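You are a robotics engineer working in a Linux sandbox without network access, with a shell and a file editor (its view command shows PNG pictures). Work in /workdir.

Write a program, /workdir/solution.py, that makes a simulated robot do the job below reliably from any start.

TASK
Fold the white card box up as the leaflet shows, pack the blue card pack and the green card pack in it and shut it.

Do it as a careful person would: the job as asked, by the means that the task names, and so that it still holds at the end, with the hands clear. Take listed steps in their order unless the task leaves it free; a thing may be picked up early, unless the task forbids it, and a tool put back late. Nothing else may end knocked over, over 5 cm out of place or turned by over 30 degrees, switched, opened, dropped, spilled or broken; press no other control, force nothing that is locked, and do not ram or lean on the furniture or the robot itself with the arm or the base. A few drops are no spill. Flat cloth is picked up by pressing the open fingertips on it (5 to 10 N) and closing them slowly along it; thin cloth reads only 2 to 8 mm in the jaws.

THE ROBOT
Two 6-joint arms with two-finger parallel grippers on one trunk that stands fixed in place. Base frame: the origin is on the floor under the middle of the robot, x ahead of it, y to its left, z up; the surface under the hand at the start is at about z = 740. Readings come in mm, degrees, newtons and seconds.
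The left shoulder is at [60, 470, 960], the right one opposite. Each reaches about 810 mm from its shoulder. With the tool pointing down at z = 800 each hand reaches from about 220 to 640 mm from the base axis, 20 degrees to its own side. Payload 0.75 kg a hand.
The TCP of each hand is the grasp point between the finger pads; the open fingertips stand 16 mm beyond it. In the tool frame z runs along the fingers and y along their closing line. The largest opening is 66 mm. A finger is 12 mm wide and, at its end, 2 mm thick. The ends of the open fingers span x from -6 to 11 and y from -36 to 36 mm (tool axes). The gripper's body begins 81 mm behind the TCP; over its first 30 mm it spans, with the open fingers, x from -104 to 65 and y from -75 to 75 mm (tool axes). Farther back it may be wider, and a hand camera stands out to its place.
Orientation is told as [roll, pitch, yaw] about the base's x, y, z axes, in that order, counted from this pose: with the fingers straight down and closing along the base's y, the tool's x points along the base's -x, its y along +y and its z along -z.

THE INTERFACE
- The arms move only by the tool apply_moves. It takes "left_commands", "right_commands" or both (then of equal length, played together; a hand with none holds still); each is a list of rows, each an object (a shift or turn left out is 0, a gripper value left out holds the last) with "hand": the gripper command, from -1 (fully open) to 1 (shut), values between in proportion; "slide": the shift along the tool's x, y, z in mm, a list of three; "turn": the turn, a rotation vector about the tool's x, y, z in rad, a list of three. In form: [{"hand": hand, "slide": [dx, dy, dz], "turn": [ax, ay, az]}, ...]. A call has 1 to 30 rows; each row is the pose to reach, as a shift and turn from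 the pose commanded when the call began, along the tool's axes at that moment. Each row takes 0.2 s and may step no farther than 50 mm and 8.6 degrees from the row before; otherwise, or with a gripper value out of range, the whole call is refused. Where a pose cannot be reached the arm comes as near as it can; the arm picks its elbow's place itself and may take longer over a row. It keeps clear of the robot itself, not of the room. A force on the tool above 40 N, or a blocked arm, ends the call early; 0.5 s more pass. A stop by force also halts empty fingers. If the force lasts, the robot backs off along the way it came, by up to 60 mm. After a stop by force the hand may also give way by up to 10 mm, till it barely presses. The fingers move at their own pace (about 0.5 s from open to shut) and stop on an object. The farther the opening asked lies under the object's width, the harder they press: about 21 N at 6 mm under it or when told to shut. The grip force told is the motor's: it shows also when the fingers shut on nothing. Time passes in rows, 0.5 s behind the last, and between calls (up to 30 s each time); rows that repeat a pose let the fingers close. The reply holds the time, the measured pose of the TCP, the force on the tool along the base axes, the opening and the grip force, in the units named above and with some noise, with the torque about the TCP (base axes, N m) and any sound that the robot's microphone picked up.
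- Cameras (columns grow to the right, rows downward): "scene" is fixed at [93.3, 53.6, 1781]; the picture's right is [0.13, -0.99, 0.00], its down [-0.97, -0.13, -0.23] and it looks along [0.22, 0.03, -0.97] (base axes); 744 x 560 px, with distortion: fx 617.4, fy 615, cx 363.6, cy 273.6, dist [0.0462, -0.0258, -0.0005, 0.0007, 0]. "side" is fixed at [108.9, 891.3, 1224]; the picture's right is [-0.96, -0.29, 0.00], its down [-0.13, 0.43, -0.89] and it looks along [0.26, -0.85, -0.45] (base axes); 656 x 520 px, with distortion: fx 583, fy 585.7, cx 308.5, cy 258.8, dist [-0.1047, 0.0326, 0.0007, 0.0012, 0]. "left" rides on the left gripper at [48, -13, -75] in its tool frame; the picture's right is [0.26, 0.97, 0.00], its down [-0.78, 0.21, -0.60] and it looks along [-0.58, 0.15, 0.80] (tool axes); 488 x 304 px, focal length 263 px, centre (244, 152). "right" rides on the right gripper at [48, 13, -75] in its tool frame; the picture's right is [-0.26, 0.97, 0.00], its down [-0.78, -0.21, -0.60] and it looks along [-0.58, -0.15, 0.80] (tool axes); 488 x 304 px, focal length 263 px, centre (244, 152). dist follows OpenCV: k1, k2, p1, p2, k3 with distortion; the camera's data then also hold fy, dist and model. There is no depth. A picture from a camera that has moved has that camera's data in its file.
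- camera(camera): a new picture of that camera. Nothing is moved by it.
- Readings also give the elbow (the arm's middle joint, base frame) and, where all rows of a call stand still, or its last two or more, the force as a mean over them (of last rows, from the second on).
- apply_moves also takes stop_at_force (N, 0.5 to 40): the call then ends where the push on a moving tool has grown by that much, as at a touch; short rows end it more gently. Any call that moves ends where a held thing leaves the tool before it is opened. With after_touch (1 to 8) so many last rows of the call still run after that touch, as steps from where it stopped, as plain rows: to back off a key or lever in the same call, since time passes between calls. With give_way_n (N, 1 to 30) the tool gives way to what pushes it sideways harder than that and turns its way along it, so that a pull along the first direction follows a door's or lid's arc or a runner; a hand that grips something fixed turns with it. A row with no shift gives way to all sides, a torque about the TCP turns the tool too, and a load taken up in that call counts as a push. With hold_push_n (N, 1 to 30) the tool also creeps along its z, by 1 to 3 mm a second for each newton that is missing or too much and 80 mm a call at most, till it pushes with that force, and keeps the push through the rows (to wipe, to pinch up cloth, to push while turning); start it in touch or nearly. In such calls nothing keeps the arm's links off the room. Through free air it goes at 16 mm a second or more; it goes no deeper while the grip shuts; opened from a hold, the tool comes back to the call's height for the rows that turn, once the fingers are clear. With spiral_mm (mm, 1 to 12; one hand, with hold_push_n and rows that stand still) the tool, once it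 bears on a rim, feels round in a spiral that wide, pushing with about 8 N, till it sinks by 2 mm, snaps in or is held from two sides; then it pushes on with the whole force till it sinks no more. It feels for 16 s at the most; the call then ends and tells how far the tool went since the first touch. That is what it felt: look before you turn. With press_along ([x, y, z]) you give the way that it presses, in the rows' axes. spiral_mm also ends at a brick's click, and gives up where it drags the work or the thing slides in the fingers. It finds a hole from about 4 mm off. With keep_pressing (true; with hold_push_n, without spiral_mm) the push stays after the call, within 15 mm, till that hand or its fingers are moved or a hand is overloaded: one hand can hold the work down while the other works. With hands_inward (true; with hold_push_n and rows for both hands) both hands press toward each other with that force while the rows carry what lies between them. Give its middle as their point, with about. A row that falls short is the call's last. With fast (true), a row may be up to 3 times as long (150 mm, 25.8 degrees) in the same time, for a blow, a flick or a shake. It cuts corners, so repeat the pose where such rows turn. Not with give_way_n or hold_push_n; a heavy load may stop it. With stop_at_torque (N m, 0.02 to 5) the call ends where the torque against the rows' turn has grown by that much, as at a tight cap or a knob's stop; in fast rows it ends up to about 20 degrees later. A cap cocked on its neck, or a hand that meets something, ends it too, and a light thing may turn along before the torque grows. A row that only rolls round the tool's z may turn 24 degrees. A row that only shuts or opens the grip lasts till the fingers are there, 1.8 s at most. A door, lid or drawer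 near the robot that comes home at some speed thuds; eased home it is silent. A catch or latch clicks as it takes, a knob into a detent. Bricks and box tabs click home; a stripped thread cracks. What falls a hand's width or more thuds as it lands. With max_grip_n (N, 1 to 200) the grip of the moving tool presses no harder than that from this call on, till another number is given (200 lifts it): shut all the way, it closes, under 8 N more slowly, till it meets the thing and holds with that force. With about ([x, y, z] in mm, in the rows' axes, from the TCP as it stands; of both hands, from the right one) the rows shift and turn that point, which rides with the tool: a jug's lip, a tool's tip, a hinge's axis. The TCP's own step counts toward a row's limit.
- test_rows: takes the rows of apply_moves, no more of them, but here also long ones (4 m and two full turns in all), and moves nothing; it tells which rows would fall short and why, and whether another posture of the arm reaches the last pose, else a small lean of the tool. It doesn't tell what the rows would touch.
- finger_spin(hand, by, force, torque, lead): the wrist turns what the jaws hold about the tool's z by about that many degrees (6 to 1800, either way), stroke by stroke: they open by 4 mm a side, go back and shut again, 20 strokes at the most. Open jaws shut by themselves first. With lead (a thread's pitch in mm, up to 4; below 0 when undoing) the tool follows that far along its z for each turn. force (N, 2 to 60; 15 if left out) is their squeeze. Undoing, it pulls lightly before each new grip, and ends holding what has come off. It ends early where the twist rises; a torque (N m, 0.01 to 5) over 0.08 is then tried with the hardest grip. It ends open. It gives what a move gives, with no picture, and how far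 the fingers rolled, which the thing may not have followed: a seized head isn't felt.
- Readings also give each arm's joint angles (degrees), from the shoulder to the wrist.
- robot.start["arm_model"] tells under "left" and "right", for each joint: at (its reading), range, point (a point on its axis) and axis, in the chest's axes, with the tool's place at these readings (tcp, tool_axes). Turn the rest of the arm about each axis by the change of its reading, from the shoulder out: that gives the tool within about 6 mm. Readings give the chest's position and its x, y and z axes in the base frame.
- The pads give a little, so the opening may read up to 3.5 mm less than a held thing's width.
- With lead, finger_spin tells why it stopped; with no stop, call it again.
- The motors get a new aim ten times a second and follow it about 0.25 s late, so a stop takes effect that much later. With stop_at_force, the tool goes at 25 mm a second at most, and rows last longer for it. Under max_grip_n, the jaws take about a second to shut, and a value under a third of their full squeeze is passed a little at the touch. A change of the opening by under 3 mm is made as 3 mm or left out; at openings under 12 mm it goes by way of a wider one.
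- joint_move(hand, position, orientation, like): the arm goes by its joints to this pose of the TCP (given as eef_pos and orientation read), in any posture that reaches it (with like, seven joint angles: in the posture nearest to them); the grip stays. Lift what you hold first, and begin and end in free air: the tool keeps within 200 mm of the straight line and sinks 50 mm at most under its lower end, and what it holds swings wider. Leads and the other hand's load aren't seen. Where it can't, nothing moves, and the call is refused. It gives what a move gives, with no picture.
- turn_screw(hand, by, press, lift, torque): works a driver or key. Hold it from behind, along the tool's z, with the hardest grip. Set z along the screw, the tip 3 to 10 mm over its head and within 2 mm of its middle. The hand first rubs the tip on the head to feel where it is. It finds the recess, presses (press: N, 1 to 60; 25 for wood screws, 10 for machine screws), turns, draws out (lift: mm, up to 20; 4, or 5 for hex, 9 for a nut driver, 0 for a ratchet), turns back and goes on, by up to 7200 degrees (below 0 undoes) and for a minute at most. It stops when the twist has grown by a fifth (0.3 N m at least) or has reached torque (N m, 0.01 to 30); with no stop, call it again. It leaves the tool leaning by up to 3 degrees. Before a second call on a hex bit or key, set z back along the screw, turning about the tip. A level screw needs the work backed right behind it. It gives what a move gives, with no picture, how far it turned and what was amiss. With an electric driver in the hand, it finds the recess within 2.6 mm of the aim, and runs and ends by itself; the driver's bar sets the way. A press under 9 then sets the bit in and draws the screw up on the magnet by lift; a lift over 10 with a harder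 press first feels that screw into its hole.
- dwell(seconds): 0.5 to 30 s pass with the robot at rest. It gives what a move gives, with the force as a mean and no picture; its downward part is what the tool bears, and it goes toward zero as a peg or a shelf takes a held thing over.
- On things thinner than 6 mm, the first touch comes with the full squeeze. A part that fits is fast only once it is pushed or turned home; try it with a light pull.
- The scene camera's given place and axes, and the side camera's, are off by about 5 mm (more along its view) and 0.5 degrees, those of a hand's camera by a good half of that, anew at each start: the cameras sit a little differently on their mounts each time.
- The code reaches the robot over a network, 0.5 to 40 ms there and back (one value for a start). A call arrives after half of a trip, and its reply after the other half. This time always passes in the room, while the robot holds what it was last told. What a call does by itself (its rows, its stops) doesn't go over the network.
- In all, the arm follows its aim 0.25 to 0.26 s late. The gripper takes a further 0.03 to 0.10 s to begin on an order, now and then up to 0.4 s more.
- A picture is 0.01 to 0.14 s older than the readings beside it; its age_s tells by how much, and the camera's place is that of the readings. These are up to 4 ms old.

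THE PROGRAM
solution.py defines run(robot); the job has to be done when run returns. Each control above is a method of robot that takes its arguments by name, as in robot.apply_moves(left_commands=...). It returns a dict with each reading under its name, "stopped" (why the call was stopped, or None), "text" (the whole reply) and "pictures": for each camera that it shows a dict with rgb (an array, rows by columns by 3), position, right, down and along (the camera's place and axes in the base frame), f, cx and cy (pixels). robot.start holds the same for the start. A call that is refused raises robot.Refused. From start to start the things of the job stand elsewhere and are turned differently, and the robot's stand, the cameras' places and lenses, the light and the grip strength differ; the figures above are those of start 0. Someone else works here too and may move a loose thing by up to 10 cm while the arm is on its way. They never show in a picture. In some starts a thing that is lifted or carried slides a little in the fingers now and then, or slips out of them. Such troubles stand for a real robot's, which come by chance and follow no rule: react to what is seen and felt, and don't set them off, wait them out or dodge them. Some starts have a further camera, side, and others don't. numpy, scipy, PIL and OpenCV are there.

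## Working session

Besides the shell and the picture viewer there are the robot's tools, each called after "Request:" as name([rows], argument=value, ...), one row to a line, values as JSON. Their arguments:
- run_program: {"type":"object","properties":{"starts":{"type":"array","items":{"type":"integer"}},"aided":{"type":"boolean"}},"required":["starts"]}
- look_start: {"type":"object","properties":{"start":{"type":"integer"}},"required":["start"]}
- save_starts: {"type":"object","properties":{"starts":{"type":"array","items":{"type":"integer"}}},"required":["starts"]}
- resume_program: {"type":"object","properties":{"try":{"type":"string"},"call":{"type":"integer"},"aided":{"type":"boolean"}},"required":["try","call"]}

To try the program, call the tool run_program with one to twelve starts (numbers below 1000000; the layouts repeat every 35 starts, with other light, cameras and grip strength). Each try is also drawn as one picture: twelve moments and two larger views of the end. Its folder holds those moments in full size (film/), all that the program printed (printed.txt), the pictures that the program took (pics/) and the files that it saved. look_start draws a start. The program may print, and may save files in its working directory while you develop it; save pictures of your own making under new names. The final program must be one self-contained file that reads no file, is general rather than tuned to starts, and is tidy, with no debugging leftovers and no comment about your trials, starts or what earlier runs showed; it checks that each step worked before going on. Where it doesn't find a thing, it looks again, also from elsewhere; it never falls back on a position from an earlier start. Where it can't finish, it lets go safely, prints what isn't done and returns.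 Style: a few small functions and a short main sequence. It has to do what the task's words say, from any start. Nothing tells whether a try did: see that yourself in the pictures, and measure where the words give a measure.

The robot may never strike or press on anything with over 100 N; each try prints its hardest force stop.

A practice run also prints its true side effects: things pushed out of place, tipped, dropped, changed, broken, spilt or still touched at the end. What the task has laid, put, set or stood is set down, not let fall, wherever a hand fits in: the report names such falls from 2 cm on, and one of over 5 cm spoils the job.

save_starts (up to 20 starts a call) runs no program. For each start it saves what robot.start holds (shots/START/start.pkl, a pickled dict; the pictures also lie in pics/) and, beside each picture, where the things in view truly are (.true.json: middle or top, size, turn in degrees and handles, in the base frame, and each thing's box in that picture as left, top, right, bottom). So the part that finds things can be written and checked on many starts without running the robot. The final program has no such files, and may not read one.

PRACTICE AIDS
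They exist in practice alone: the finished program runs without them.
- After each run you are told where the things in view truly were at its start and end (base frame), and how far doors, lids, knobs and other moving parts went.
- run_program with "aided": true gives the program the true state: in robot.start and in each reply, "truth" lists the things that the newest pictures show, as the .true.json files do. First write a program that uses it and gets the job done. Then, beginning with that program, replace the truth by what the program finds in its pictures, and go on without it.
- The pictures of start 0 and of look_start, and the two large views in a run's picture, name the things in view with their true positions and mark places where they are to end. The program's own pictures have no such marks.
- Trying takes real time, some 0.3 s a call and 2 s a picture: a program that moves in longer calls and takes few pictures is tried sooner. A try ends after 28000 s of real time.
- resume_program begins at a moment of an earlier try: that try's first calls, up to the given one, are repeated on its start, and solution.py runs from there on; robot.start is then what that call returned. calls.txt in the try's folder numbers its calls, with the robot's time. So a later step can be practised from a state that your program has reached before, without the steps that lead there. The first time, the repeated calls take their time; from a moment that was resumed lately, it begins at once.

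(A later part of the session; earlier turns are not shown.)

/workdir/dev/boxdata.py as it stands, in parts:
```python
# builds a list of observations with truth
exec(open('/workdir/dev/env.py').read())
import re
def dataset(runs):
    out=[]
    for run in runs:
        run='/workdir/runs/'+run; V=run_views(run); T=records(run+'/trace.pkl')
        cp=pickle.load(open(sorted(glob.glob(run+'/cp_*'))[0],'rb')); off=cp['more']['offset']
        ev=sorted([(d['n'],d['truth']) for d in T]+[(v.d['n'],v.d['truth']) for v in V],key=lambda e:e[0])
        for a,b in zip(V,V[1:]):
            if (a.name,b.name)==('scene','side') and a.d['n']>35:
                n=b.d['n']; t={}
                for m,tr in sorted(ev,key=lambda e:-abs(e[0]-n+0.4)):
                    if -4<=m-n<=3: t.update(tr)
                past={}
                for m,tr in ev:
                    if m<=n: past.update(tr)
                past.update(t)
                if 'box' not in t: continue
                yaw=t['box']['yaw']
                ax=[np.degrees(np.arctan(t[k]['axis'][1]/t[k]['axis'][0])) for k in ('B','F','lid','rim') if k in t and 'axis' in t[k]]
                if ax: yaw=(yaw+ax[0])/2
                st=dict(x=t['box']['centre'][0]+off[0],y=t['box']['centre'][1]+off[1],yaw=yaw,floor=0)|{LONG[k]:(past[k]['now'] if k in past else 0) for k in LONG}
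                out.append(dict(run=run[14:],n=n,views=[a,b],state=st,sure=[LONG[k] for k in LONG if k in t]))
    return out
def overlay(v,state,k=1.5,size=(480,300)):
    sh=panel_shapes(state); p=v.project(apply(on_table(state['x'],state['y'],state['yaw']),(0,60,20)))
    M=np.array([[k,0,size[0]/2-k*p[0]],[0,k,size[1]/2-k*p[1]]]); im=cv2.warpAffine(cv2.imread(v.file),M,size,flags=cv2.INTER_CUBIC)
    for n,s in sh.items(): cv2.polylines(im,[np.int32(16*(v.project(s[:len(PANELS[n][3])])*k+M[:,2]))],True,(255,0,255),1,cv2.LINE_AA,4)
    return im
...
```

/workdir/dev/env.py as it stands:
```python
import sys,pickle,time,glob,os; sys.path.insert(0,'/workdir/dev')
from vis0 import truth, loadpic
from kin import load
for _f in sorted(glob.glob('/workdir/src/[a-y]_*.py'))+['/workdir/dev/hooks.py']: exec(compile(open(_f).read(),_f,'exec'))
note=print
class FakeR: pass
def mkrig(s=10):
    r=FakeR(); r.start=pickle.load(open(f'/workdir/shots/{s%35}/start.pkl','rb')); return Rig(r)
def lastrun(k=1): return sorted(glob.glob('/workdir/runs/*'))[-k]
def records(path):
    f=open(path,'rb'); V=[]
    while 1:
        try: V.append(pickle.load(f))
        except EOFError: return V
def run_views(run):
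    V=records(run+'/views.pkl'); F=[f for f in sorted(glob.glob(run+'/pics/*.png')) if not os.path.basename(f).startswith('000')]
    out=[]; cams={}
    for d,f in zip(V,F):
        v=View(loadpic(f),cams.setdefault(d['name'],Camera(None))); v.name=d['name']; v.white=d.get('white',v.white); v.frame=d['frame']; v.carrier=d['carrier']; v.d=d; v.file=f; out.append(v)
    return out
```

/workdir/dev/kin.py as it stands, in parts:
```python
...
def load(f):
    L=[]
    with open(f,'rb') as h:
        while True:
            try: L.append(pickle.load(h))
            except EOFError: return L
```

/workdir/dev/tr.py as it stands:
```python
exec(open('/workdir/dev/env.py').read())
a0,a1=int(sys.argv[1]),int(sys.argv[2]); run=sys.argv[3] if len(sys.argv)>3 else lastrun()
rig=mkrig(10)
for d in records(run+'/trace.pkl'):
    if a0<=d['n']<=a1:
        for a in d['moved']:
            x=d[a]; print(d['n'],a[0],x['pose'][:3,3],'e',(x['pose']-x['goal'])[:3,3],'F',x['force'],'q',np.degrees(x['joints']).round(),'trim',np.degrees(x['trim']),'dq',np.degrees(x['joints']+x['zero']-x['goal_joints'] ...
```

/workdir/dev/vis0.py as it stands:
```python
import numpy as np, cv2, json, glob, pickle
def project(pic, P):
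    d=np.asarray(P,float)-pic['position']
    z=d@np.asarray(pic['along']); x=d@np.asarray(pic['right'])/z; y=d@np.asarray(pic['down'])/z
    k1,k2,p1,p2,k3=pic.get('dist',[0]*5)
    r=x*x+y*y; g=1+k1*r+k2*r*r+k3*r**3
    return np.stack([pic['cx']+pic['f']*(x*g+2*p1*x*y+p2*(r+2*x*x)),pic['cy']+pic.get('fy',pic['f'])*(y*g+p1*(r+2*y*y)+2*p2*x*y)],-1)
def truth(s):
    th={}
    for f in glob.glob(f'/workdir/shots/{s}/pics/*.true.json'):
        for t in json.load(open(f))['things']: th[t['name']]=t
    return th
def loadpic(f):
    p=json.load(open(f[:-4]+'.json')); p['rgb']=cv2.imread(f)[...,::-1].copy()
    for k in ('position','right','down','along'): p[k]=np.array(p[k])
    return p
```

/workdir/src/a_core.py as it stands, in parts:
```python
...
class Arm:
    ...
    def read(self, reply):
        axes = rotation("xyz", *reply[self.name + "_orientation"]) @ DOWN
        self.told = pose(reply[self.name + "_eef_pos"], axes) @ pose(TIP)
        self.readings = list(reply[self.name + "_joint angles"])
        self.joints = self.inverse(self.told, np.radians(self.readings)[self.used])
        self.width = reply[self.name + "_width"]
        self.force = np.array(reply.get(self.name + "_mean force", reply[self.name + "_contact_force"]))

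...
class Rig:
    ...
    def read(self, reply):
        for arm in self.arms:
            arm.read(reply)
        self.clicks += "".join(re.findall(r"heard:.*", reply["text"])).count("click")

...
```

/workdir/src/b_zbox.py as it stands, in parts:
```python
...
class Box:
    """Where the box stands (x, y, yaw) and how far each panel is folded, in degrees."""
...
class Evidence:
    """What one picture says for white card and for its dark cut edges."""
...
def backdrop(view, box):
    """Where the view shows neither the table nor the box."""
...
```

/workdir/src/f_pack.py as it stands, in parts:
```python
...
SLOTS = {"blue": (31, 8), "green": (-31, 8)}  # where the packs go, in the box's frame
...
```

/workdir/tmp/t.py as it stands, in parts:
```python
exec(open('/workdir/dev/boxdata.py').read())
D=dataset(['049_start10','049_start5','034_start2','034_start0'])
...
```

```bash
cd /workdir; dev/log.sh
```

```text
===== runs/050_start24
calibrated [320.6 52.3 23.1] 0.8018867924528302 [-0.1 0.3 -0.1 0.6 0.2 -0.8] [ 0.1 0.4 -0.2 -1.4 1.3 2.4]
offset [-2.4 -1.7 0. ]
35 pack blue [ 475. -337. 46.5] err[0.4 1.7 1.5]
35 pack green [455. 411. 82.5] err[ 0.4 -2.3 0.5]
aside green [455. 411. 82.5] (np.float64(485.0), np.float64(410.0))
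41 [321.1 52.1 23. ] err[ 0.5 -0.2 -0. ]
41 pack green [483. 409. 82.5] err[ 0.4 -2.3 0.5]
47 [321.4 -7.6 4. ] err[ 0.8 0. -0. ]
68 [319.7 -13.1 2.2] err[ 0.1 -0.4 0.2] SF:82
75 [344.5 -12.4 20.5] err[ 0.9 0.2 -0.5]
81 [350.1 -8.4 23.7] err[ 0.5 0.2 -0.3]
102 [353.7 -11.1 25.1] err[ 1.1 -0.5 0.1] SN:82
109 [358.3 -13.3 4.5] err[ 0.7 -0.7 -0.5]
115 [357.2 -10.4 0.4] err[-0.4 0.3 -0.6]
134 [359. -10.1 0.5] err[ 0.4 -0.4 -0.5] SN:69 eFB:85 eNB:88
154 [359. -11.1 0.5] err[ 0.4 -0.4 0.5] eFF:88 eNF:94
175 [359.8 -12.8 0.2] err[ 0.2 -0.2 0.2] SF:83 SN:82 eFF:94 F:52/51 rim:24/23
 !! call 191 ['heard: click, click']
199 [359. -14.6 -0.2] err[-0.5 0.1 -0.2] SF:90 SN:91 eFF:84/90 eNF:82 F:88/90 rim:93/91 in:94/88
219 [359. -14.3 -0.2] err[-0.5 0.3 -0.2] eFF:90 eNF:90 eFB:90 in:87/85
234 [359. -5.1 2.4] err[ 0.4 12.6 1.4] eNB:85 B:38
245 [355.9 -18.7 1.7] err[-0.7 -0.1 -0.3] eNB:92 B:0
253 [ 337.4 -188.5 -0.5] err[-1.2 0.2 -0.5]
275 [ 339.1 -187.8 0.3] err[-1.5 0.9 0.3] wF:88
283 [ 359.6 -191.4 -6.1] err[ 0. 0.3 -0.1]
305 [ 359.4 -189.9 -7.1] err[-0.2 0.7 -0.1] wN:86
323 [ 355.6 -192.6 -7.1] err[-2. -0.9 -0.1] eFB:84/92 B:10 flap:64
331 [358.2 -6.2 -0.9] err[-1.4 2.4 -0.9] eFB:92 B:18 wF:102/90 wN:72/89
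334 pack blue close [ 474. -340. 45.] err[-0.6 -1.3 0. ]
 !! call 340 ['stopped in row 6 (right hand): the held thing left the tool; the commanded pose is now the measured one']
348 [358.5 -8. -0.8] err[-1.1 0.7 -0.8] wF:102/90 wN:72/89 flap:60/68
RETRY the pack is not in the fingers []
348 pack blue [ 468. -319. 49.5] err[-0.6 1.7 0.5]
aside blue [ 468. -319. 49.5] (np.float64(485.0), np.float64(-340.0))
354 [358.5 -9.5 -0.8] err[-1.1 -0.8 -0.8] wF:102/90 wN:72/89 flap:59/68
354 pack blue [ 482. -334. 49.5] err[-0.6 1.7 0.5]
357 pack blue close [ 482. -337. 49.5] err[-0.6 -1.3 0.5]
370 [358.5 -9.5 -0.8] err[-1.1 -0.8 -0.8] wF:103/90 wN:72/89 flap:59/68
370 pack blue [384. -5. 90.] err[-1.6 -2.3 1. ]
370 [358.5 -9.5 -0.8] err[-1.1 -0.8 -0.8] wF:103/90 wN:72/89 flap:59/68
374 pack green close [484. 411. 82.5] err[ 1.4 -0.3 0.5]
387 [352.6 -9.5 -0. ] err[-1. -0.8 -0. ] wF:99/90 wN:76/89 flap:58/68
387 pack green [322. 1. 90.] err[ 0.4 -0.3 0. ]
387 [352.6 -9.5 -0. ] err[-1. -0.8 -0. ] wF:99/90 wN:76/89 flap:58/68
418 [350.8 -15. 0.2] err[-0.7 -2.3 0.2] eNB:80 B:84 lid:99 wF:108 wN:82 flap:87/86
420 end | box[354 -11 741] 0 t0 F=90 rim=94 in=85 flap=86
checkpoints 35 69 103 135 155 176 200 220 235 246 276 306 324 371 388 419 least fit 0.83
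===== runs/050_start7
calibrated [406.6 58.5 17.5] 0.905982905982906 [ 0.5 0. 0.3 -2.3 0.6 -2.4] [-0.7 -0.1 -0.1 2.9 0. 1.8]
offset [-1.4 3.5 0. ]
35 pack blue [ 289. -295. 1.5] err[1.4 0.5 0.5]
aside blue [ 289. -295. 1.5] (np.float64(485.0), np.float64(-340.0))
41 [406.9 59.3 17.7] err[0.2 0.8 0.5]
41 pack blue [ 481. -333. 1.5] err[ 1.4 2.5 -0.5]
41 pack green [366. 498. 40.5] err[-5.6 -5.5 0.5]
aside green [366. 498. 40.5] (np.float64(345.0), np.float64(525.0))
47 [406.9 59.3 17.7] err[0.2 0.8 0.5]
47 pack green [347. 526. 40.5] err[-3.6 -4.5 0.5]
53 [330.1 -5.4 1.7] err[ 0.5 0.1 -0.3]
59 [319.5 -8.4 -0. ] err[ 0.9 0.1 -0. ]
81 [319. -13.9 -1.7] err[0.4 0.6 0.3] SF:82
88 [347. -11. 22.3] err[-0.7 0.5 0.3]
 !! call 92 ['stopped in row 6 (right hand): the force on the tool passed its limit at 42 N (the readings are from after the stop); the commanded pose is now the measured one']
99 [348.4 -13.5 22.3] err[-0.3 -0.1 0.3]
RETRY stopped in row 6 (right hand): the force on the tool passed its limit at 42 N (the readings are from after the stop); the commanded pose is now the measured one ['near side']
120 [354.5 -16.8 24.4] err[0.9 0.7 0.4] SN:82
127 [360.7 -13.8 3. ] err[ 1. 0.7 -0. ] SN:75
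146 [360.7 -13.3 2.6] err[ 0. 0.2 -0.4] SF:72 SN:69 eFB:88 eNB:23
RETRY None ['near back ear']
158 [360.7 -13.3 2.6] err[0. 0.2 0.6] eNB:95
178 [361.6 -14.5 2.8] err[ 0. -0.1 0.8] eFF:80/79 eNF:54/90
RETRY None ['near front ear']
190 [362.6 -15.5 2.6] err[-0. 0.9 0.6] eNF:56/94
RETRY None ['near front ear']
202 [363.1 -17.3 2.6] err[-0.6 0.2 0.6] eNF:52/96
RETRY None ['near front ear']
214 [364.8 -18.6 2.6] err[ 0.1 -0.1 0.6] eNF:102/98
235 [365.7 -19.8 2.5] err[0.1 1.6 0.5] SF:82 SN:78 eNF:96/98 F:52/51 rim:23/24
 !! call 253 ['heard: click, click']
261 [367.9 -22.4 2.3] err[1.3 1.1 0.3] SF:92 SN:114 eFF:92/90 eNF:125/90 F:88/90 rim:90/88 in:87/91
RETRY None ['near side', 'near front ear']
283 [367.2 -25. 2.3] err[ 2.6 -0.6 1.3] SN:88 eNF:96/90
303 [367.2 -25. 2.3] err[ 1.6 -0.6 1.3] SF:90 eNF:90/90 eFB:92 eNB:8
RETRY None ['near back ear']
322 [366.4 -24. 1.7] err[0.8 0.4 0.7]
RETRY None ['near back ear']
341 [366.4 -24. 1.7] err[ 0.8 -0.6 0.7] eNB:100
349 [356.9 -10. 0.4] err[-0.7 0.5 0.4]
363 [356.4 -10. 0.8] err[-1.2 -0.5 -0.2] B:30
374 [354.8 -10.1 0.8] err[-0.8 -0.6 -0.2] B:1
382 [ 338.9 -184.9 -0.4] err[0.3 1.5 0.4]
406 [ 340.1 -183.3 0.2] err[-0.5 1.2 0.2] wF:91
415 [ 358.8 -190.2 -6.6] err[0.2 0.3 0.3]
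438 [ 358.5 -187.8 -7.5] err[-0.1 0.7 0.2] wN:123
RETRY None ['near wing']
450 [ 358.5 -189. -7.5] err[-0.1 0.4 0.2] wN:92
468 [ 355.1 -190.8 -7.5] err[0.5 1.6 0.5] flap:81
476 [357.1 -13.5 -0.3] err[-0.6 -1. -0.3] wN:101/93 flap:65/67
479 pack blue close [ 482. -335. 1.5] err[ 2.4 0.5 -0.5]
490 [358.1 -13.5 -0.1] err[-0.6 -1. -0.1] wN:102/93
490 pack blue [378. 16. 0.] err[ -9.6 24.5 -89. ]
490 [358.1 -13.5 -0.1] err[-0.6 -1. -0.1] wN:102/93
494 pack green close [347. 529. 40.5] err[-3.6 -1.5 0.5]
505 [354.8 -11.7 -0.1] err[ 0.1 0.8 -0.1] wN:103/93
505 pack green [325. 9. 90.] err[ 1.4 10.5 0. ]
505 [355.1 -11.8 -0.1] err[ 0.5 0.6 -0.1] wN:102/93
536 [352.7 -15.4 0.3] err[-1.9 -0.9 0.3] eNB:108 B:82 lid:102 flap:52/86
RETRY None ['lid']
 !! call 564 ['heard: thud']
FAILED the box is not to be seen
581 failed L[380.9 521.8 190.3] e[0.9 1.8 0.3] F[-3 0 0] w65 R[ 381.4 -470.2 189.8] e[ 1.4 -0.2 -0.2] F[0 0 1] w66 |
checkpoints 35 82 121 159 215 236 284 342 364 375 407 451 469 491 506 least fit -0.02
```

```bash
cd /workdir && python3 - <<'P'
p='dev/env.py'; s=open(p).read()
s=s.replace("v.white=d.get('white',v.white);","v.white=d.get('white',v.white); v.camera.backdrop=v.camera.backdrop if d.get('backdrop') is None else np.unpackbits(d['backdrop'])[:v.rgb[...,0].size].reshape(v.rgb.shape[:2])>0;")
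open(p,'w').write(s)
p='dev/boxdata.py'; s=open(p).read()
s=s.replace("""        cp=pickle.load(open(sorted(glob.glob(run+'/cp_*'))[0],'rb')); off=cp['more']['offset']
""","""        import gzip; f=sorted(glob.glob(run+'/cp_*'))[0]; cp=pickle.load((gzip.open if f[-1]=='z' else open)(f,'rb')); off=cp['more']['offset']
""").replace("a.d['n']>35","a.d['n']>30").replace("                out.append(dict(run","""                for v in (a,b):
                    if not np.any(v.camera.backdrop): bx=Box((0,0,0)); bx.state=st; v.camera.backdrop=backdrop(v,bx)
                out.append(dict(run""").replace("sure=[","packs={c:np.array((*t[c+' card pack']['centre'][:2],t[c+' card pack']['yaw']))+off for c in SLOTS if c+' card pack' in t},sure=[")
s+='''
def evid(v,state,k=1.5,size=(480,300)):
    e=Evidence(v); f=v.file; cv2.imwrite('/workdir/tmp/m2.png',np.uint8(np.clip(np.dstack([e.card*90+100,e.card*90+100,(e.edge-e.card)*70+70]),0,255))); v.file='/workdir/tmp/m2.png'
    im=overlay(v,state,k,size,False); v.file=f; return im
'''
s=s.replace("def overlay(v,state,k=1.5,size=(480,300)):","def overlay(v,state,k=1.5,size=(480,300),draw=True):").replace("    for n,s in sh.items(): cv2","    for n,s in sh.items() if draw else (): cv2")
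open(p,'w').write(s)
P
cat > tmp/t2.py <<'P'
exec(open('/workdir/dev/boxdata.py').read())
rows=[]; cache={}
for a in sys.argv[1:]:
    run,n=a.split(':'); D=cache.get(run) or cache.setdefault(run,{d['n']:d for d in dataset([run])}); d=D[int(n)]
    rows.append(np.hstack([im for v in d['views'] for im in (overlay(v,d['state'],1.2,(340,240),False),evid(v,d['state'],1.2,(340,240)))]))
cv2.imwrite('tmp/m.png',np.vstack(rows))
P
python3 tmp/t2.py 050_start7:178 050_start7:303 050_start7:536 050_start24:234 050_start24:331
```

```text
(no output)
```

View /workdir/tmp/m.png

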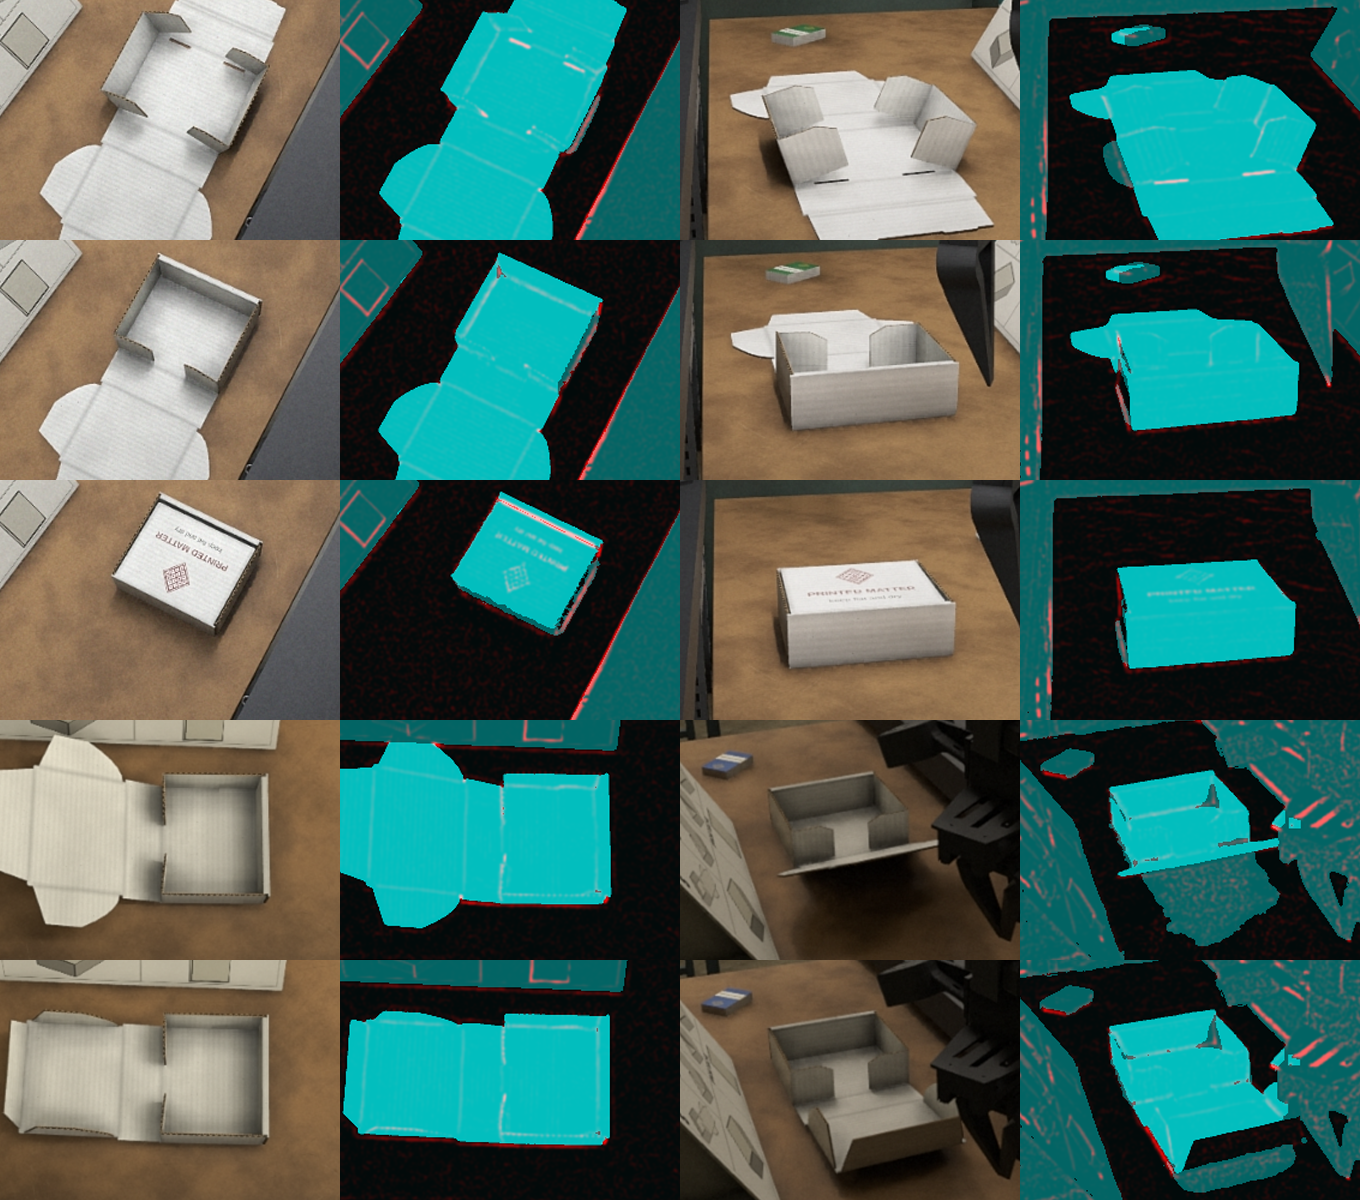

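```bash
cd /workdir && dev/log.sh 7 . 82 112; python3 dev/tr.py 89 93 runs/050_start7; python3 dev/tr.py 102 105 runs/050_start7;  dev/log.sh 7 . 130 160; dev/log.sh 7 . 520 536; grep -c near runs/050_start7/log.txt
```

```text
===== runs/050_start7
88 [347. -11. 22.3] err[-0.7 0.5 0.3]
 !! call 92 ['stopped in row 6 (right hand): the force on the tool passed its limit at 42 N (the readings are from after the stop); the commanded pose is now the measured one']
99 [348.4 -13.5 22.3] err[-0.3 -0.1 0.3]
RETRY stopped in row 6 (right hand): the force on the tool passed its limit at 42 N (the readings are from after the stop); the commanded pose is now the measured one ['near side']
103 beside R[32.9 0. 4.4] e[7.6 0. 1.4] F[-15 -16 23] w66 L[-114.9 -31.8 3.1] e[ 1.5 -1.8 -0.7] F[ 1 1 20] w40 | box[351 -18 741] 22 t0 SF=81
104 pry 0 R[22.9 1.3 5.3] e[-2.3 1.3 0.5] F[-14 -6 1] w66 | 
105 pry 21 R[20.3 2.6 21.9] e[-1. 2.6 -3.7] F[-13 -4 -3] w66 | SN=17
106 pry 52 R[ 4.7 2.3 47.6] e[ 1.8 2.3 -2.9] F[-11 -8 5] w66 | SN=47
108 pried | SN=25
checkpoints 35 82 121 159 215 236 284 342 364 375 407 451 469 491 506 least fit -0.02
89 l [382.7 -25.5 755.1] e [-3.3  1.9 -2. ] F [-2.2  2.7  0.9] q [ 54.  45.  83.  18.  23. -24.] trim [0. 0. 0. 0. 0. 0.] dq [ 0.2 -0.1  0.4 -0.4  0.2  0.3] 322
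90 l [384.2 -27.1 744.5] e [-1.9  0.3 -0.7] F [-3.1  3.2 21.5] q [ 54.  47.  82.  20.  22. -26.] trim [0. 0. 0. 0. 0. 0.] dq [ 0.  -0.1  0.2  0.7  0.  -0.8] 326
91 r [ 260.3 -112.5  760.6] e [ 0.4 -1.   2.3] F [0.7 0.4 1.8] q [  51.   25.  124.   60.   24. -122.] trim [0. 0. 0. 0. 0. 0.] dq [-0.1 -0.5  0.1 -0.9  0.1  0.9] 58
93 l [385.3 -27.1 745.7] e [0.9 0.  0.8] F [-0.1 -0.  -2.1] q [ 54.  46.  82.  20.  22. -25.] trim [0. 0. 0. 0. 0. 0.] dq [ 0.1 -0.1 -0.1 -1.  -0.1  1.3] 61
93 r [ 259.9 -114.3  745.8] e [-0.2 -0.2 -0.1] F [-0.5 -0.9  0.3] q [  50.   28.  123.   63.   25. -125.] trim [0. 0. 0. 0. 0. 0.] dq [ 0.   0.  -0.1 -0.7  0.1  1.2] 61
102 r [ 259.2 -113.3  759.5] e [-2.1  0.8  1.2] F [ 0.9 -0.1  1.1] q [  51.   25.  124.   61.   24. -123.] trim [0. 0. 0. 0. 0. 0.] dq [ 0.2 -0.2  0.1  0.   0.2  0.3] 57
103 r [ 260.7 -114.3  745.7] e [-7.1 -2.9  1.4] F [-15.2 -16.2  23.2] q [  50.   28.  123.   62.   25. -125.] trim [0. 0. 0. 0. 0. 0.] dq [ 0.  -0.5  0.5 -1.4  1.3  2.4] 59
104 l [385.6 -29.3 744.6] e [-1.9  0.7 -0.6] F [ 9.2  6.8 22.4] q [ 54.  47.  81.  19.  23. -25.] trim [0. 0. 0. 0. 0. 0.] dq [ 0.1 -0.1  0.2 -0.2  0.2 -0.2] 59
104 r [ 270.4 -111.7  746.6] e [ 2.7 -0.3  0.5] F [-14.5  -5.8   0.8] q [  50.   28.  122.   62.   24. -126.] trim [0. 0. 0. 0. 0. 0.] dq [-0.3  0.  -0.2 -0.3  0.1  0.8] 59
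105 l [385.5 -29.4 744.6] e [-2.   0.6 -0.6] F [ 8.3  5.9 20.9] q [ 54.  47.  81.  19.  23. -25.] trim [0. 0. 0. 0. 0. 0.] dq [ 0.1 -0.1  0.2 -0.2  0.2  0. ] 54
105 r [ 273.3 -111.9  763.3] e [ 1.9 -2.  -3.7] F [-12.9  -4.4  -3.2] q [  49.   25.  122.   55.   25. -118.] trim [0. 0. 0. 0. 0. 0.] dq [-0.3  0.5 -0.1 -0.  -0.3  0.6] 54
===== runs/050_start7
132 ear L[83.1 29.7 17.6] e[13.2 2.2 4.6] F[-3 4 2] w0 | box[362 -17 741] 3 t0 SF=71 SN=81 eFB=172
139 ear L[-80.2 24.2 12.8] e[-16.6 -6.2 -0.2] F[0 4 1] w0 | SN=70 eFB=88 eNB=172
146 [360.7 -13.3 2.6] err[ 0. 0.2 -0.4] SF:72 SN:69 eFB:88 eNB:23
RETRY None ['near back ear']
151 ear L[-81.6 24.4 11.6] e[-18. -6.1 -1.4] F[-1 4 2] w0 | SN=58
158 [360.7 -13.3 2.6] err[0. 0.2 0.6] eNB:95
checkpoints 35 82 121 159 215 236 284 342 364 375 407 451 469 491 506 least fit -0.02
===== runs/050_start7
520 lid L[-0.4 74.4 79.9] e[-0.4 0.4 -0.9] F[ 0 3 -1] w59 R[ -0.5 -78.5 29.1] e[-0.5 0.5 1.1] F[-2 -4 1] w66 | box[355 -15 742] 0 t0 SF=90 SN=90 eFB=99 eNB=100 F=90 rim=93 in=86 B=91 lid=23 wF=90 wN=93 flap=67
521 lid L[-0.5 55.1 64.2] e[-0.5 0.5 0.5] F[-1 4 3] w59 R[ -0.5 -78.5 29. ] e[-0.5 0.5 1. ] F[-2 -4 2] w66 | lid=59
522 lid over L[-0.5 55. 64.1] e[-0.5 0.4 0.4] F[-2 4 3] w59 | 
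523 right up R[ 19.4 -72.9 138.4] e[-0.6 -0.5 2.2] F[-3 -2 1] w40 L[ 0.1 54.1 63.7] e[ 0.1 -0.5 -0.1] F[-1 2 3] w59 | 
524 tuck R[ 21.4 -72.3 107.5] e[ 1.4 -0.2 1.2] F[0 0 1] w40 L[-0.8 55.8 59.8] e[-0.8 1.2 -3.9] F[-2 2 4] w60 | lid=64
525 tuck R[ 20.2 -65.3 100.9] e[ 0.2 -1.7 0.1] F[-3 -5 2] w40 L[-0.3 55.3 59.9] e[-0.3 0.7 -3.9] F[-1 3 3] w59 | flap=82
526 tuck R[ 22.7 -56.8 98.7] e[ 2.7 -1.8 2.1] F[-3 -8 3] w40 L[-1.8 54.8 59.3] e[-1.8 0.6 -3.7] F[-2 6 4] w59 | eFB=93 eNB=93 B=86 lid=72 flap=95
527 tuck R[ 21.3 -59.5 86.9] e[1.3 0.2 2.2] F[ 1 -4 2] w40 L[-1.1 53.9 55.8] e[-1.1 2.2 -1.9] F[-3 9 9] w60 | eFB=91 eNB=91 lid=75 flap=100
528 tuck R[ 18.8 -63.1 71.3] e[-1.2 0.8 1.3] F[ 1 -3 1] w40 L[-0.2 52.4 50.3] e[-0.2 2.7 -1. ] F[-3 9 9] w60 | lid=81
529 released R[ 19.8 -84.2 115.8] e[-0.2 -0.4 0.7] F[ 1 -1 -2] w40 | box[356 -17 741] 0 t0 B=88 lid=84 flap=94
530 down R[ 19.1 -47.1 63.8] e[-0.9 -1.1 1.5] F[0 0 2] w40 | lid=93 flap=87
531 press R[ 19.8 -47.5 61.4] e[-0.2 -1.5 -0.8] F[0 0 1] w40 | 
533 pressed R[ 19.8 -47.6 61.3] e[-0.2 -1.6 -0.9] F[1 0 2] w40 | 
536 [352.7 -15.4 0.3] err[-1.9 -0.9 0.3] eNB:108 B:82 lid:102 flap:52/86
RETRY None ['lid']
checkpoints 35 82 121 159 215 236 284 342 364 375 407 451 469 491 506 least fit -0.02
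14
```

```bash
cd /workdir && ls -la . src dev tmp | head -120 && wc -l src/*.py && cat src/a_core.py
```

```text
.:
total 116
drwxr-xr-x 11 agent agent  4096 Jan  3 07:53 .
drwxr-xr-x 22 root  root   4096 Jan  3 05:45 ..
drwxr-xr-x  2 agent agent  4096 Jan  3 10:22 __pycache__
drwxr-xr-x  2 agent agent  4096 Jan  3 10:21 dev
drwxr-xr-x  4 agent agent  4096 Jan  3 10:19 old
drwxr-xr-x  2 agent agent  4096 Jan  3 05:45 pics
drwxr-xr-x 58 agent agent  4096 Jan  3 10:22 runs
drwxr-xr-x 37 agent agent  4096 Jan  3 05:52 shots
-rw-r--r--  1 agent agent 70175 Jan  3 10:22 solution.py
drwxr-xr-x  2 agent agent  4096 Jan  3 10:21 src
drwxr-xr-x  3 agent agent  4096 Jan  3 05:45 start0
drwxr-xr-x  2 agent agent  4096 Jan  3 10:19 tmp

dev:
total 116
drwxr-xr-x  2 agent agent 4096 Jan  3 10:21 .
drwxr-xr-x 11 agent agent 4096 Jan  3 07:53 ..
-rw-r--r--  1 agent agent 2448 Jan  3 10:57 boxdata.py
-rwxr-xr-x  1 agent agent  227 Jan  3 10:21 build.sh
-rw-r--r--  1 agent agent 1793 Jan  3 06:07 calfit.py
-rw-r--r--  1 agent agent 2367 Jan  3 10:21 dry.py
-rw-r--r--  1 agent agent 1133 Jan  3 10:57 env.py
-rw-r--r--  1 agent agent 2628 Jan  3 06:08 fingerfit.py
-rw-r--r--  1 agent agent 4077 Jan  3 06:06 flatfit.py
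-rw-r--r--  1 agent agent 7535 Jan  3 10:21 hooks.py
-rw-r--r--  1 agent agent  902 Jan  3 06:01 ident.py
-rw-r--r--  1 agent agent 1481 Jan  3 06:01 kin.py
-rw-r--r--  1 agent agent 5180 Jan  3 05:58 lib0.py
-rwxr-xr-x  1 agent agent 1317 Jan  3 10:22 log.sh
-rw-r--r--  1 agent agent  832 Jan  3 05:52 mont.py
-rw-r--r--  1 agent agent 1177 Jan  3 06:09 test_find.py
-rw-r--r--  1 agent agent  570 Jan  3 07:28 tr.py
-rw-r--r--  1 agent agent  760 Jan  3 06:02 vis0.py
-rw-r--r--  1 agent agent 1543 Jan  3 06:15 x1.py
-rw-r--r--  1 agent agent 2251 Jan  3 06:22 x2.py
-rw-r--r--  1 agent agent 1759 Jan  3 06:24 x3.py
-rw-r--r--  1 agent agent  455 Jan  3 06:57 x4.py
-rw-r--r--  1 agent agent  236 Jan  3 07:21 x5.py
-rw-r--r--  1 agent agent  607 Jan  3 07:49 x6.py
-rw-r--r--  1 agent agent 1996 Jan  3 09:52 x7.py
-rw-r--r--  1 agent agent  821 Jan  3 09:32 x8.py
-rw-r--r--  1 agent agent  765 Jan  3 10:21 x9.py

src:
total 80
drwxr-xr-x  2 agent agent  4096 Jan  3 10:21 .
drwxr-xr-x 11 agent agent  4096 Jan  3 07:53 ..
-rw-r--r--  1 agent agent 11672 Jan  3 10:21 a_core.py
-rw-r--r--  1 agent agent 14506 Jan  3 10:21 b_vision.py
-rw-r--r--  1 agent agent  6384 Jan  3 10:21 b_zbox.py
-rw-r--r--  1 agent agent  3951 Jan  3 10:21 c_setup.py
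-rw-r--r--  1 agent agent 12341 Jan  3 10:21 d_fold.py
-rw-r--r--  1 agent agent  5515 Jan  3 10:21 e_lid.py
-rw-r--r--  1 agent agent  4084 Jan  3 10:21 f_pack.py
-rw-r--r--  1 agent agent  3394 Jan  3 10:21 g_main.py

tmp:
total 11548
drwxr-xr-x  2 agent agent    4096 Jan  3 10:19 .
drwxr-xr-x 11 agent agent    4096 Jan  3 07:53 ..
-rw-r--r--  1 agent agent 8870528 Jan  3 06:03 avg.npy
-rw-r--r--  1 agent agent     554 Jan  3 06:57 d1.py
-rw-r--r--  1 agent agent     598 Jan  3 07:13 d2.py
-rw-r--r--  1 agent agent     225 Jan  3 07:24 d3.py
-rw-r--r--  1 agent agent     157 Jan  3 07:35 d4.py
-rw-r--r--  1 agent agent     228 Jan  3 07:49 d5.py
-rw-r--r--  1 agent agent    1221 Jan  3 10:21 d6.py
-rw-r--r--  1 agent agent    1167 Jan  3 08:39 d7.py
-rw-r--r--  1 agent agent  524542 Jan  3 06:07 idall.pkl
-rw-r--r--  1 agent agent     671 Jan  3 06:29 lay.py
-rw-r--r--  1 agent agent 2041566 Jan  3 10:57 m.png
-rw-r--r--  1 agent agent  323556 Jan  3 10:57 m2.png
-rw-r--r--  1 agent agent    1263 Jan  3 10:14 t.py
-rw-r--r--  1 agent agent     381 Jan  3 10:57 t2.py
-rw-r--r--  1 agent agent     503 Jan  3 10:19 t3.py
-rw-r--r--  1 agent agent     622 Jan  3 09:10 tab.py
  248 src/a_core.py
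  289 src/b_vision.py
  126 src/b_zbox.py
   99 src/c_setup.py
  260 src/d_fold.py
  124 src/e_lid.py
   91 src/f_pack.py
   69 src/g_main.py
 1306 total
"""Fold up the mailer box, put both card packs in it and shut it."""
import re
from contextlib import suppress
from functools import partial

import cv2
import numpy as np
from scipy.ndimage import map_coordinates
from scipy.optimize import least_squares
from scipy.spatial.transform import Rotation

TABLE_Z = 740.0
DOWN = np.diag([-1.0, 1.0, -1.0])  # the tool's axes at orientation zero
TIP = np.array([3.0, 0.0, 16.0])  # middle of the fingertips, from the TCP in tool axes
WRIST = np.array([-3.0, 0.0, -216.0])  # from the fingertips
REACH = 575.0  # the farthest that the wrist is asked to be from its shoulder
OPEN = 66.0
JOINT_STIFFNESS = np.array([65, 280, 230, 80, 100, 20]) * 1e3  # N mm per radian
JOINT_SAG = np.radians([0, 0.24, 0.17, 0.62, 0.44, 0]) / 100  # for each mm of the hand's lever
JOINT_DRAG = np.radians([0.1, 0.66, 0.37, 0.1, 0.14, 0.14])  # how far friction keeps a joint behind its aim


class Failed(Exception):
    """A step could not be done."""


# ---------------------------------------------------------------- poses

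def pose(position=(0, 0, 0), rotation=np.eye(3)):
    result = np.eye(4)
    result[:3, :3], result[:3, 3] = rotation, position
    return result


def rotation(axes, *degrees):
    return Rotation.from_euler(axes, degrees if len(axes) > 1 else degrees[0], degrees=True).as_matrix()


def turn_of(matrix):
    return cv2.Rodrigues(np.ascontiguousarray(matrix[:3, :3]))[0].ravel()


def turned(vector):
    return cv2.Rodrigues(np.array(vector, float))[0]


def apply(frame, points):
    return np.asarray(points, float) @ frame[:3, :3].T + frame[:3, 3]


def on_table(x, y, yaw):
    return pose((x, y, TABLE_Z), rotation("z", yaw))


def tool(x, y, z, heading, tilt=0.0, spin=0.0, finger=0.0):
    """Fingertip pose: tilted from straight down so as to point toward heading, then spun.

    At spin 0 the fingers close across the heading. finger is the working point's place on the closing line.
    """
    axes = rotation("ZYZ", heading, -tilt, spin) @ DOWN
    return pose((x, y, z), axes) @ pose((0, -finger, 0))


def between(a, b, share):
    turn = turn_of(a[:3, :3].T @ b[:3, :3])
    return pose(a[:3, 3] + share * (b[:3, 3] - a[:3, 3]), a[:3, :3] @ turned(share * turn))


# ---------------------------------------------------------------- arms

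class Arm:
    """One arm's kinematics. True joint angles are the read ones plus `zero`."""

    def __init__(self, name, start):
        model = start["arm_model"][name]
        self.name = name
        self.used = [i for i, axis in enumerate(model["axis"]) if any(axis)]
        self.at = np.radians(model["at"])[self.used]
        self.limits = np.radians(model["range"])[self.used].T
        self.points = np.add(model["point"], start["chest position"])[self.used]
        self.axes = np.array(model["axis"])[self.used]
        tool_axes = Rotation.from_matrix(np.transpose(model["tool_axes"])).as_matrix()
        self.home = pose(np.add(model["tcp"], start["chest position"]), tool_axes) @ pose(TIP)
        self.zero, self.opening = np.zeros(6), OPEN
        self.read(start)
        self.restart()

    def forward(self, joints):
        """The fingertip pose and its Jacobian."""
        frame, points, axes = np.eye(4), [], []
        for point, axis, angle in zip(self.points, self.axes, joints - self.at):
            points.append(apply(frame, point))
            axes.append(frame[:3, :3] @ axis)
            turn = turned(axis * angle)
            frame = frame @ pose(point - turn @ point, turn)
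        frame = frame @ self.home
        return frame, np.hstack([np.cross(axes, frame[:3, 3] - points), axes]).T

    def inverse(self, goal, joints):
        weight = np.array([1, 1, 1, 100, 100, 100])
        for _ in range(60):
            frame, jacobian = self.forward(joints)
            error = weight * np.r_[goal[:3, 3] - frame[:3, 3], turn_of(goal[:3, :3] @ frame[:3, :3].T)]
            if np.abs(error).max() < 0.02:
                break
            jacobian = jacobian * weight[:, None]
            step = np.linalg.solve(jacobian.T @ jacobian + (4 + error @ error) * np.eye(6), jacobian.T @ error)
            joints = np.clip(joints + step, *self.limits)
        return joints

    def read(self, reply):
        axes = rotation("xyz", *reply[self.name + "_orientation"]) @ DOWN
        self.told = pose(reply[self.name + "_eef_pos"], axes) @ pose(TIP)
        self.readings = list(reply[self.name + "_joint angles"])
        self.joints = self.inverse(self.told, np.radians(self.readings)[self.used])
        self.width = reply[self.name + "_width"]
        self.force = np.array(reply.get(self.name + "_mean force", reply[self.name + "_contact_force"]))

    @property
    def pose(self):
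        return self.forward(self.joints + self.zero)[0]

    def restart(self):
        """Take the place where the arm stands as its goal and as what it was last told."""
        self.goal, self.goal_joints = self.pose, self.joints + self.zero
        self.command = self.told
        self.drag, self.trim, self.push = np.zeros(6), np.zeros(6), np.zeros(3)

    def command_for(self, goal, push):
        """What to ask of the soft joints so that the fingertips come to goal and press with push."""
        joints = self.inverse(goal, self.goal_joints)
        self.drag = np.clip(self.drag + 3 * (joints - self.goal_joints), -JOINT_DRAG, JOINT_DRAG)
        self.goal, self.goal_joints, self.push = goal, joints, push
        jacobian = self.forward(joints)[1]
        levers = np.cross(jacobian[3:].T, 140 * goal[:3, 2])[:, 2] - jacobian[2]
        lag = jacobian[:3].T @ push / JOINT_STIFFNESS - JOINT_SAG * levers + self.drag * (1, levers[1] / 400, 1, 1, 1, 1)
        return self.forward(joints - self.zero + lag + self.trim)[0]

    def steps_along(self, plan, moments):
        """The (command, opening) for each moment, given as (leg, share), of a plan of (goal, push, opening)."""
        self.goal_joints = self.inverse(self.goal, self.joints + self.zero)
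        steps, command = [], self.command
        for leg, share in moments:
            goals, *others = zip(*plan[leg:leg + 2])
            push, opening = [a + share * (b - a) for a, b in others]
            wanted = self.command_for(between(*goals, share), push)
            command = between(command, wanted, 1 / max(1, stride(command, wanted)))
            steps.append((command, opening))
        return steps

    def row(self, command, opening):
        span = pose(TIP) @ np.linalg.inv(self.command) @ command @ pose(-TIP)
        return {"hand": float(1 - 2 * opening / OPEN), "slide": span[:3, 3].tolist(),
                "turn": Rotation.from_matrix(span[:3, :3]).as_rotvec().tolist()}

    def stretch(self, goal):
        """How far the wrist is from the shoulder at this goal."""
        return np.linalg.norm(apply(goal, WRIST) - self.points[1])


def stride(start, end):
    """The way from one pose to another, in parts of the longest row that the robot takes."""
    span = np.linalg.inv(start) @ end
    return max(np.linalg.norm(span[:3, 3]) / 47, np.linalg.norm(turn_of(span)) / 0.145)


def rows_needed(start, end, speed):
    """How many rows it takes from one (goal, push, opening) to the next."""
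    way, push = np.linalg.norm((end[0] - start[0])[:3, 3]), np.linalg.norm(end[1] - start[1])
    return 1 + int(max(way / (0.2 * speed), 1.3 * stride(start[0], end[0]) + push / 5))


class Rig:
    """Both arms and the cameras. Goals are true fingertip poses in the base frame."""

    def __init__(self, robot):
        self.robot = robot
        self.left, self.right = self.arms = Arm("left", robot.start), Arm("right", robot.start)
        self.cameras = {name: Camera(getattr(self, name, None)) for name in robot.start["pictures"]}
        self.views, self.clicks, self.adrift = [], 0, True

    def read(self, reply):
        for arm in self.arms:
            arm.read(reply)
        self.clicks += "".join(re.findall(r"heard:.*", reply["text"])).count("click")

    def wait(self, seconds):
        self.read(self.robot.dwell(seconds=seconds))

    def look(self, name):
        return View(self.robot.camera(camera=name)["pictures"][name], self.cameras[name])

    def move(self, paths, speed=150.0, widths=None, pushes=None, rest=1, **options):
        """Lead the arms in step through their goals; an opening and a push may be given for each goal."""
        widths, pushes = widths or {}, pushes or {}
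        legs = max([np.size(path) // 16 for path in paths.values()], default=1)
        plans = {arm: [(arm.goal, arm.push, arm.opening),
                       *zip(np.broadcast_to(paths.get(arm, arm.goal), (legs, 4, 4)),
                            np.broadcast_to(pushes.get(arm, arm.push), (legs, 3)),
                            np.broadcast_to(widths.get(arm, arm.opening), legs))]
                 for arm in self.arms if arm in {*paths, *widths, *pushes}}
        counts = [max(rows_needed(*plan[leg:leg + 2], speed) for plan in plans.values()) for leg in range(legs)]
        moments = [(leg, (row + 1) / count) for leg, count in enumerate(counts) for row in range(count)]
        steps = {arm: arm.steps_along(plan, moments + moments[-1:] * rest) for arm, plan in plans.items()}
        for first in range(0, len(moments) + rest, 30):
            self.send({arm: rows[first:first + 30] for arm, rows in steps.items()}, options)

    def send(self, steps, options):
        reply = self.robot.apply_moves(
            **{arm.name + "_commands": [arm.row(*step) for step in rows] for arm, rows in steps.items()}, **options)
        self.read(reply)
        self.views = []
        for arm, rows in steps.items():
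            arm.command, arm.opening = rows[-1]
        short = "out of reach" in reply["text"]
        self.adrift |= short or bool(reply["stopped"])
        emptied = re.search(r"row (\d+).*left the tool", reply["stopped"] or "")
        if emptied:  # card that folds between the fingers gives this stop too; callers check what they hold
            steps = {arm: steps.get(arm, [(arm.command, arm.opening)] * len(rows))[max(int(emptied[1]) - 2, 0):]
                     for arm in self.arms}
            for arm in self.arms:
                arm.command = arm.told
            self.send(steps, options)
        elif reply["stopped"] or short and any(stride(arm.told, arm.command) > 1 for arm in steps):
            for arm in self.arms:
                arm.restart()
            raise Failed(reply["stopped"] or "a pose is out of reach")

    def anchor(self):
        """After a stop, what the robot takes as its command is known only roughly: give it anew, in free air."""
        for arm in self.arms if self.adrift else ():
            tcp = arm.command @ pose(-TIP, DOWN)
            angles = Rotation.from_matrix(tcp[:3, :3]).as_euler("xyz", degrees=True)
            self.read(self.robot.joint_move(
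                hand=arm.name, position=tcp[:3, 3].tolist(), orientation=angles.tolist(), like=arm.readings))
        self.adrift = False

    def settle(self, *arms, within=2.0):
        """In free air, take out what is left between the fingertips and their goals."""
        for _ in range(4):
            astray = [arm for arm in arms if np.linalg.norm((arm.goal - arm.pose)[:3, 3]) > within]
            if not astray:
                return
            for arm in astray:
                error = arm.goal_joints - arm.joints - arm.zero
                slack = np.clip(arm.drag + 4 * error, -JOINT_DRAG, JOINT_DRAG) - arm.drag
                arm.drag, arm.trim = arm.drag + slack, np.clip(arm.trim + 0.8 * (error - slack / 4), -0.03, 0.03)
            self.move({arm: arm.goal for arm in astray})
```

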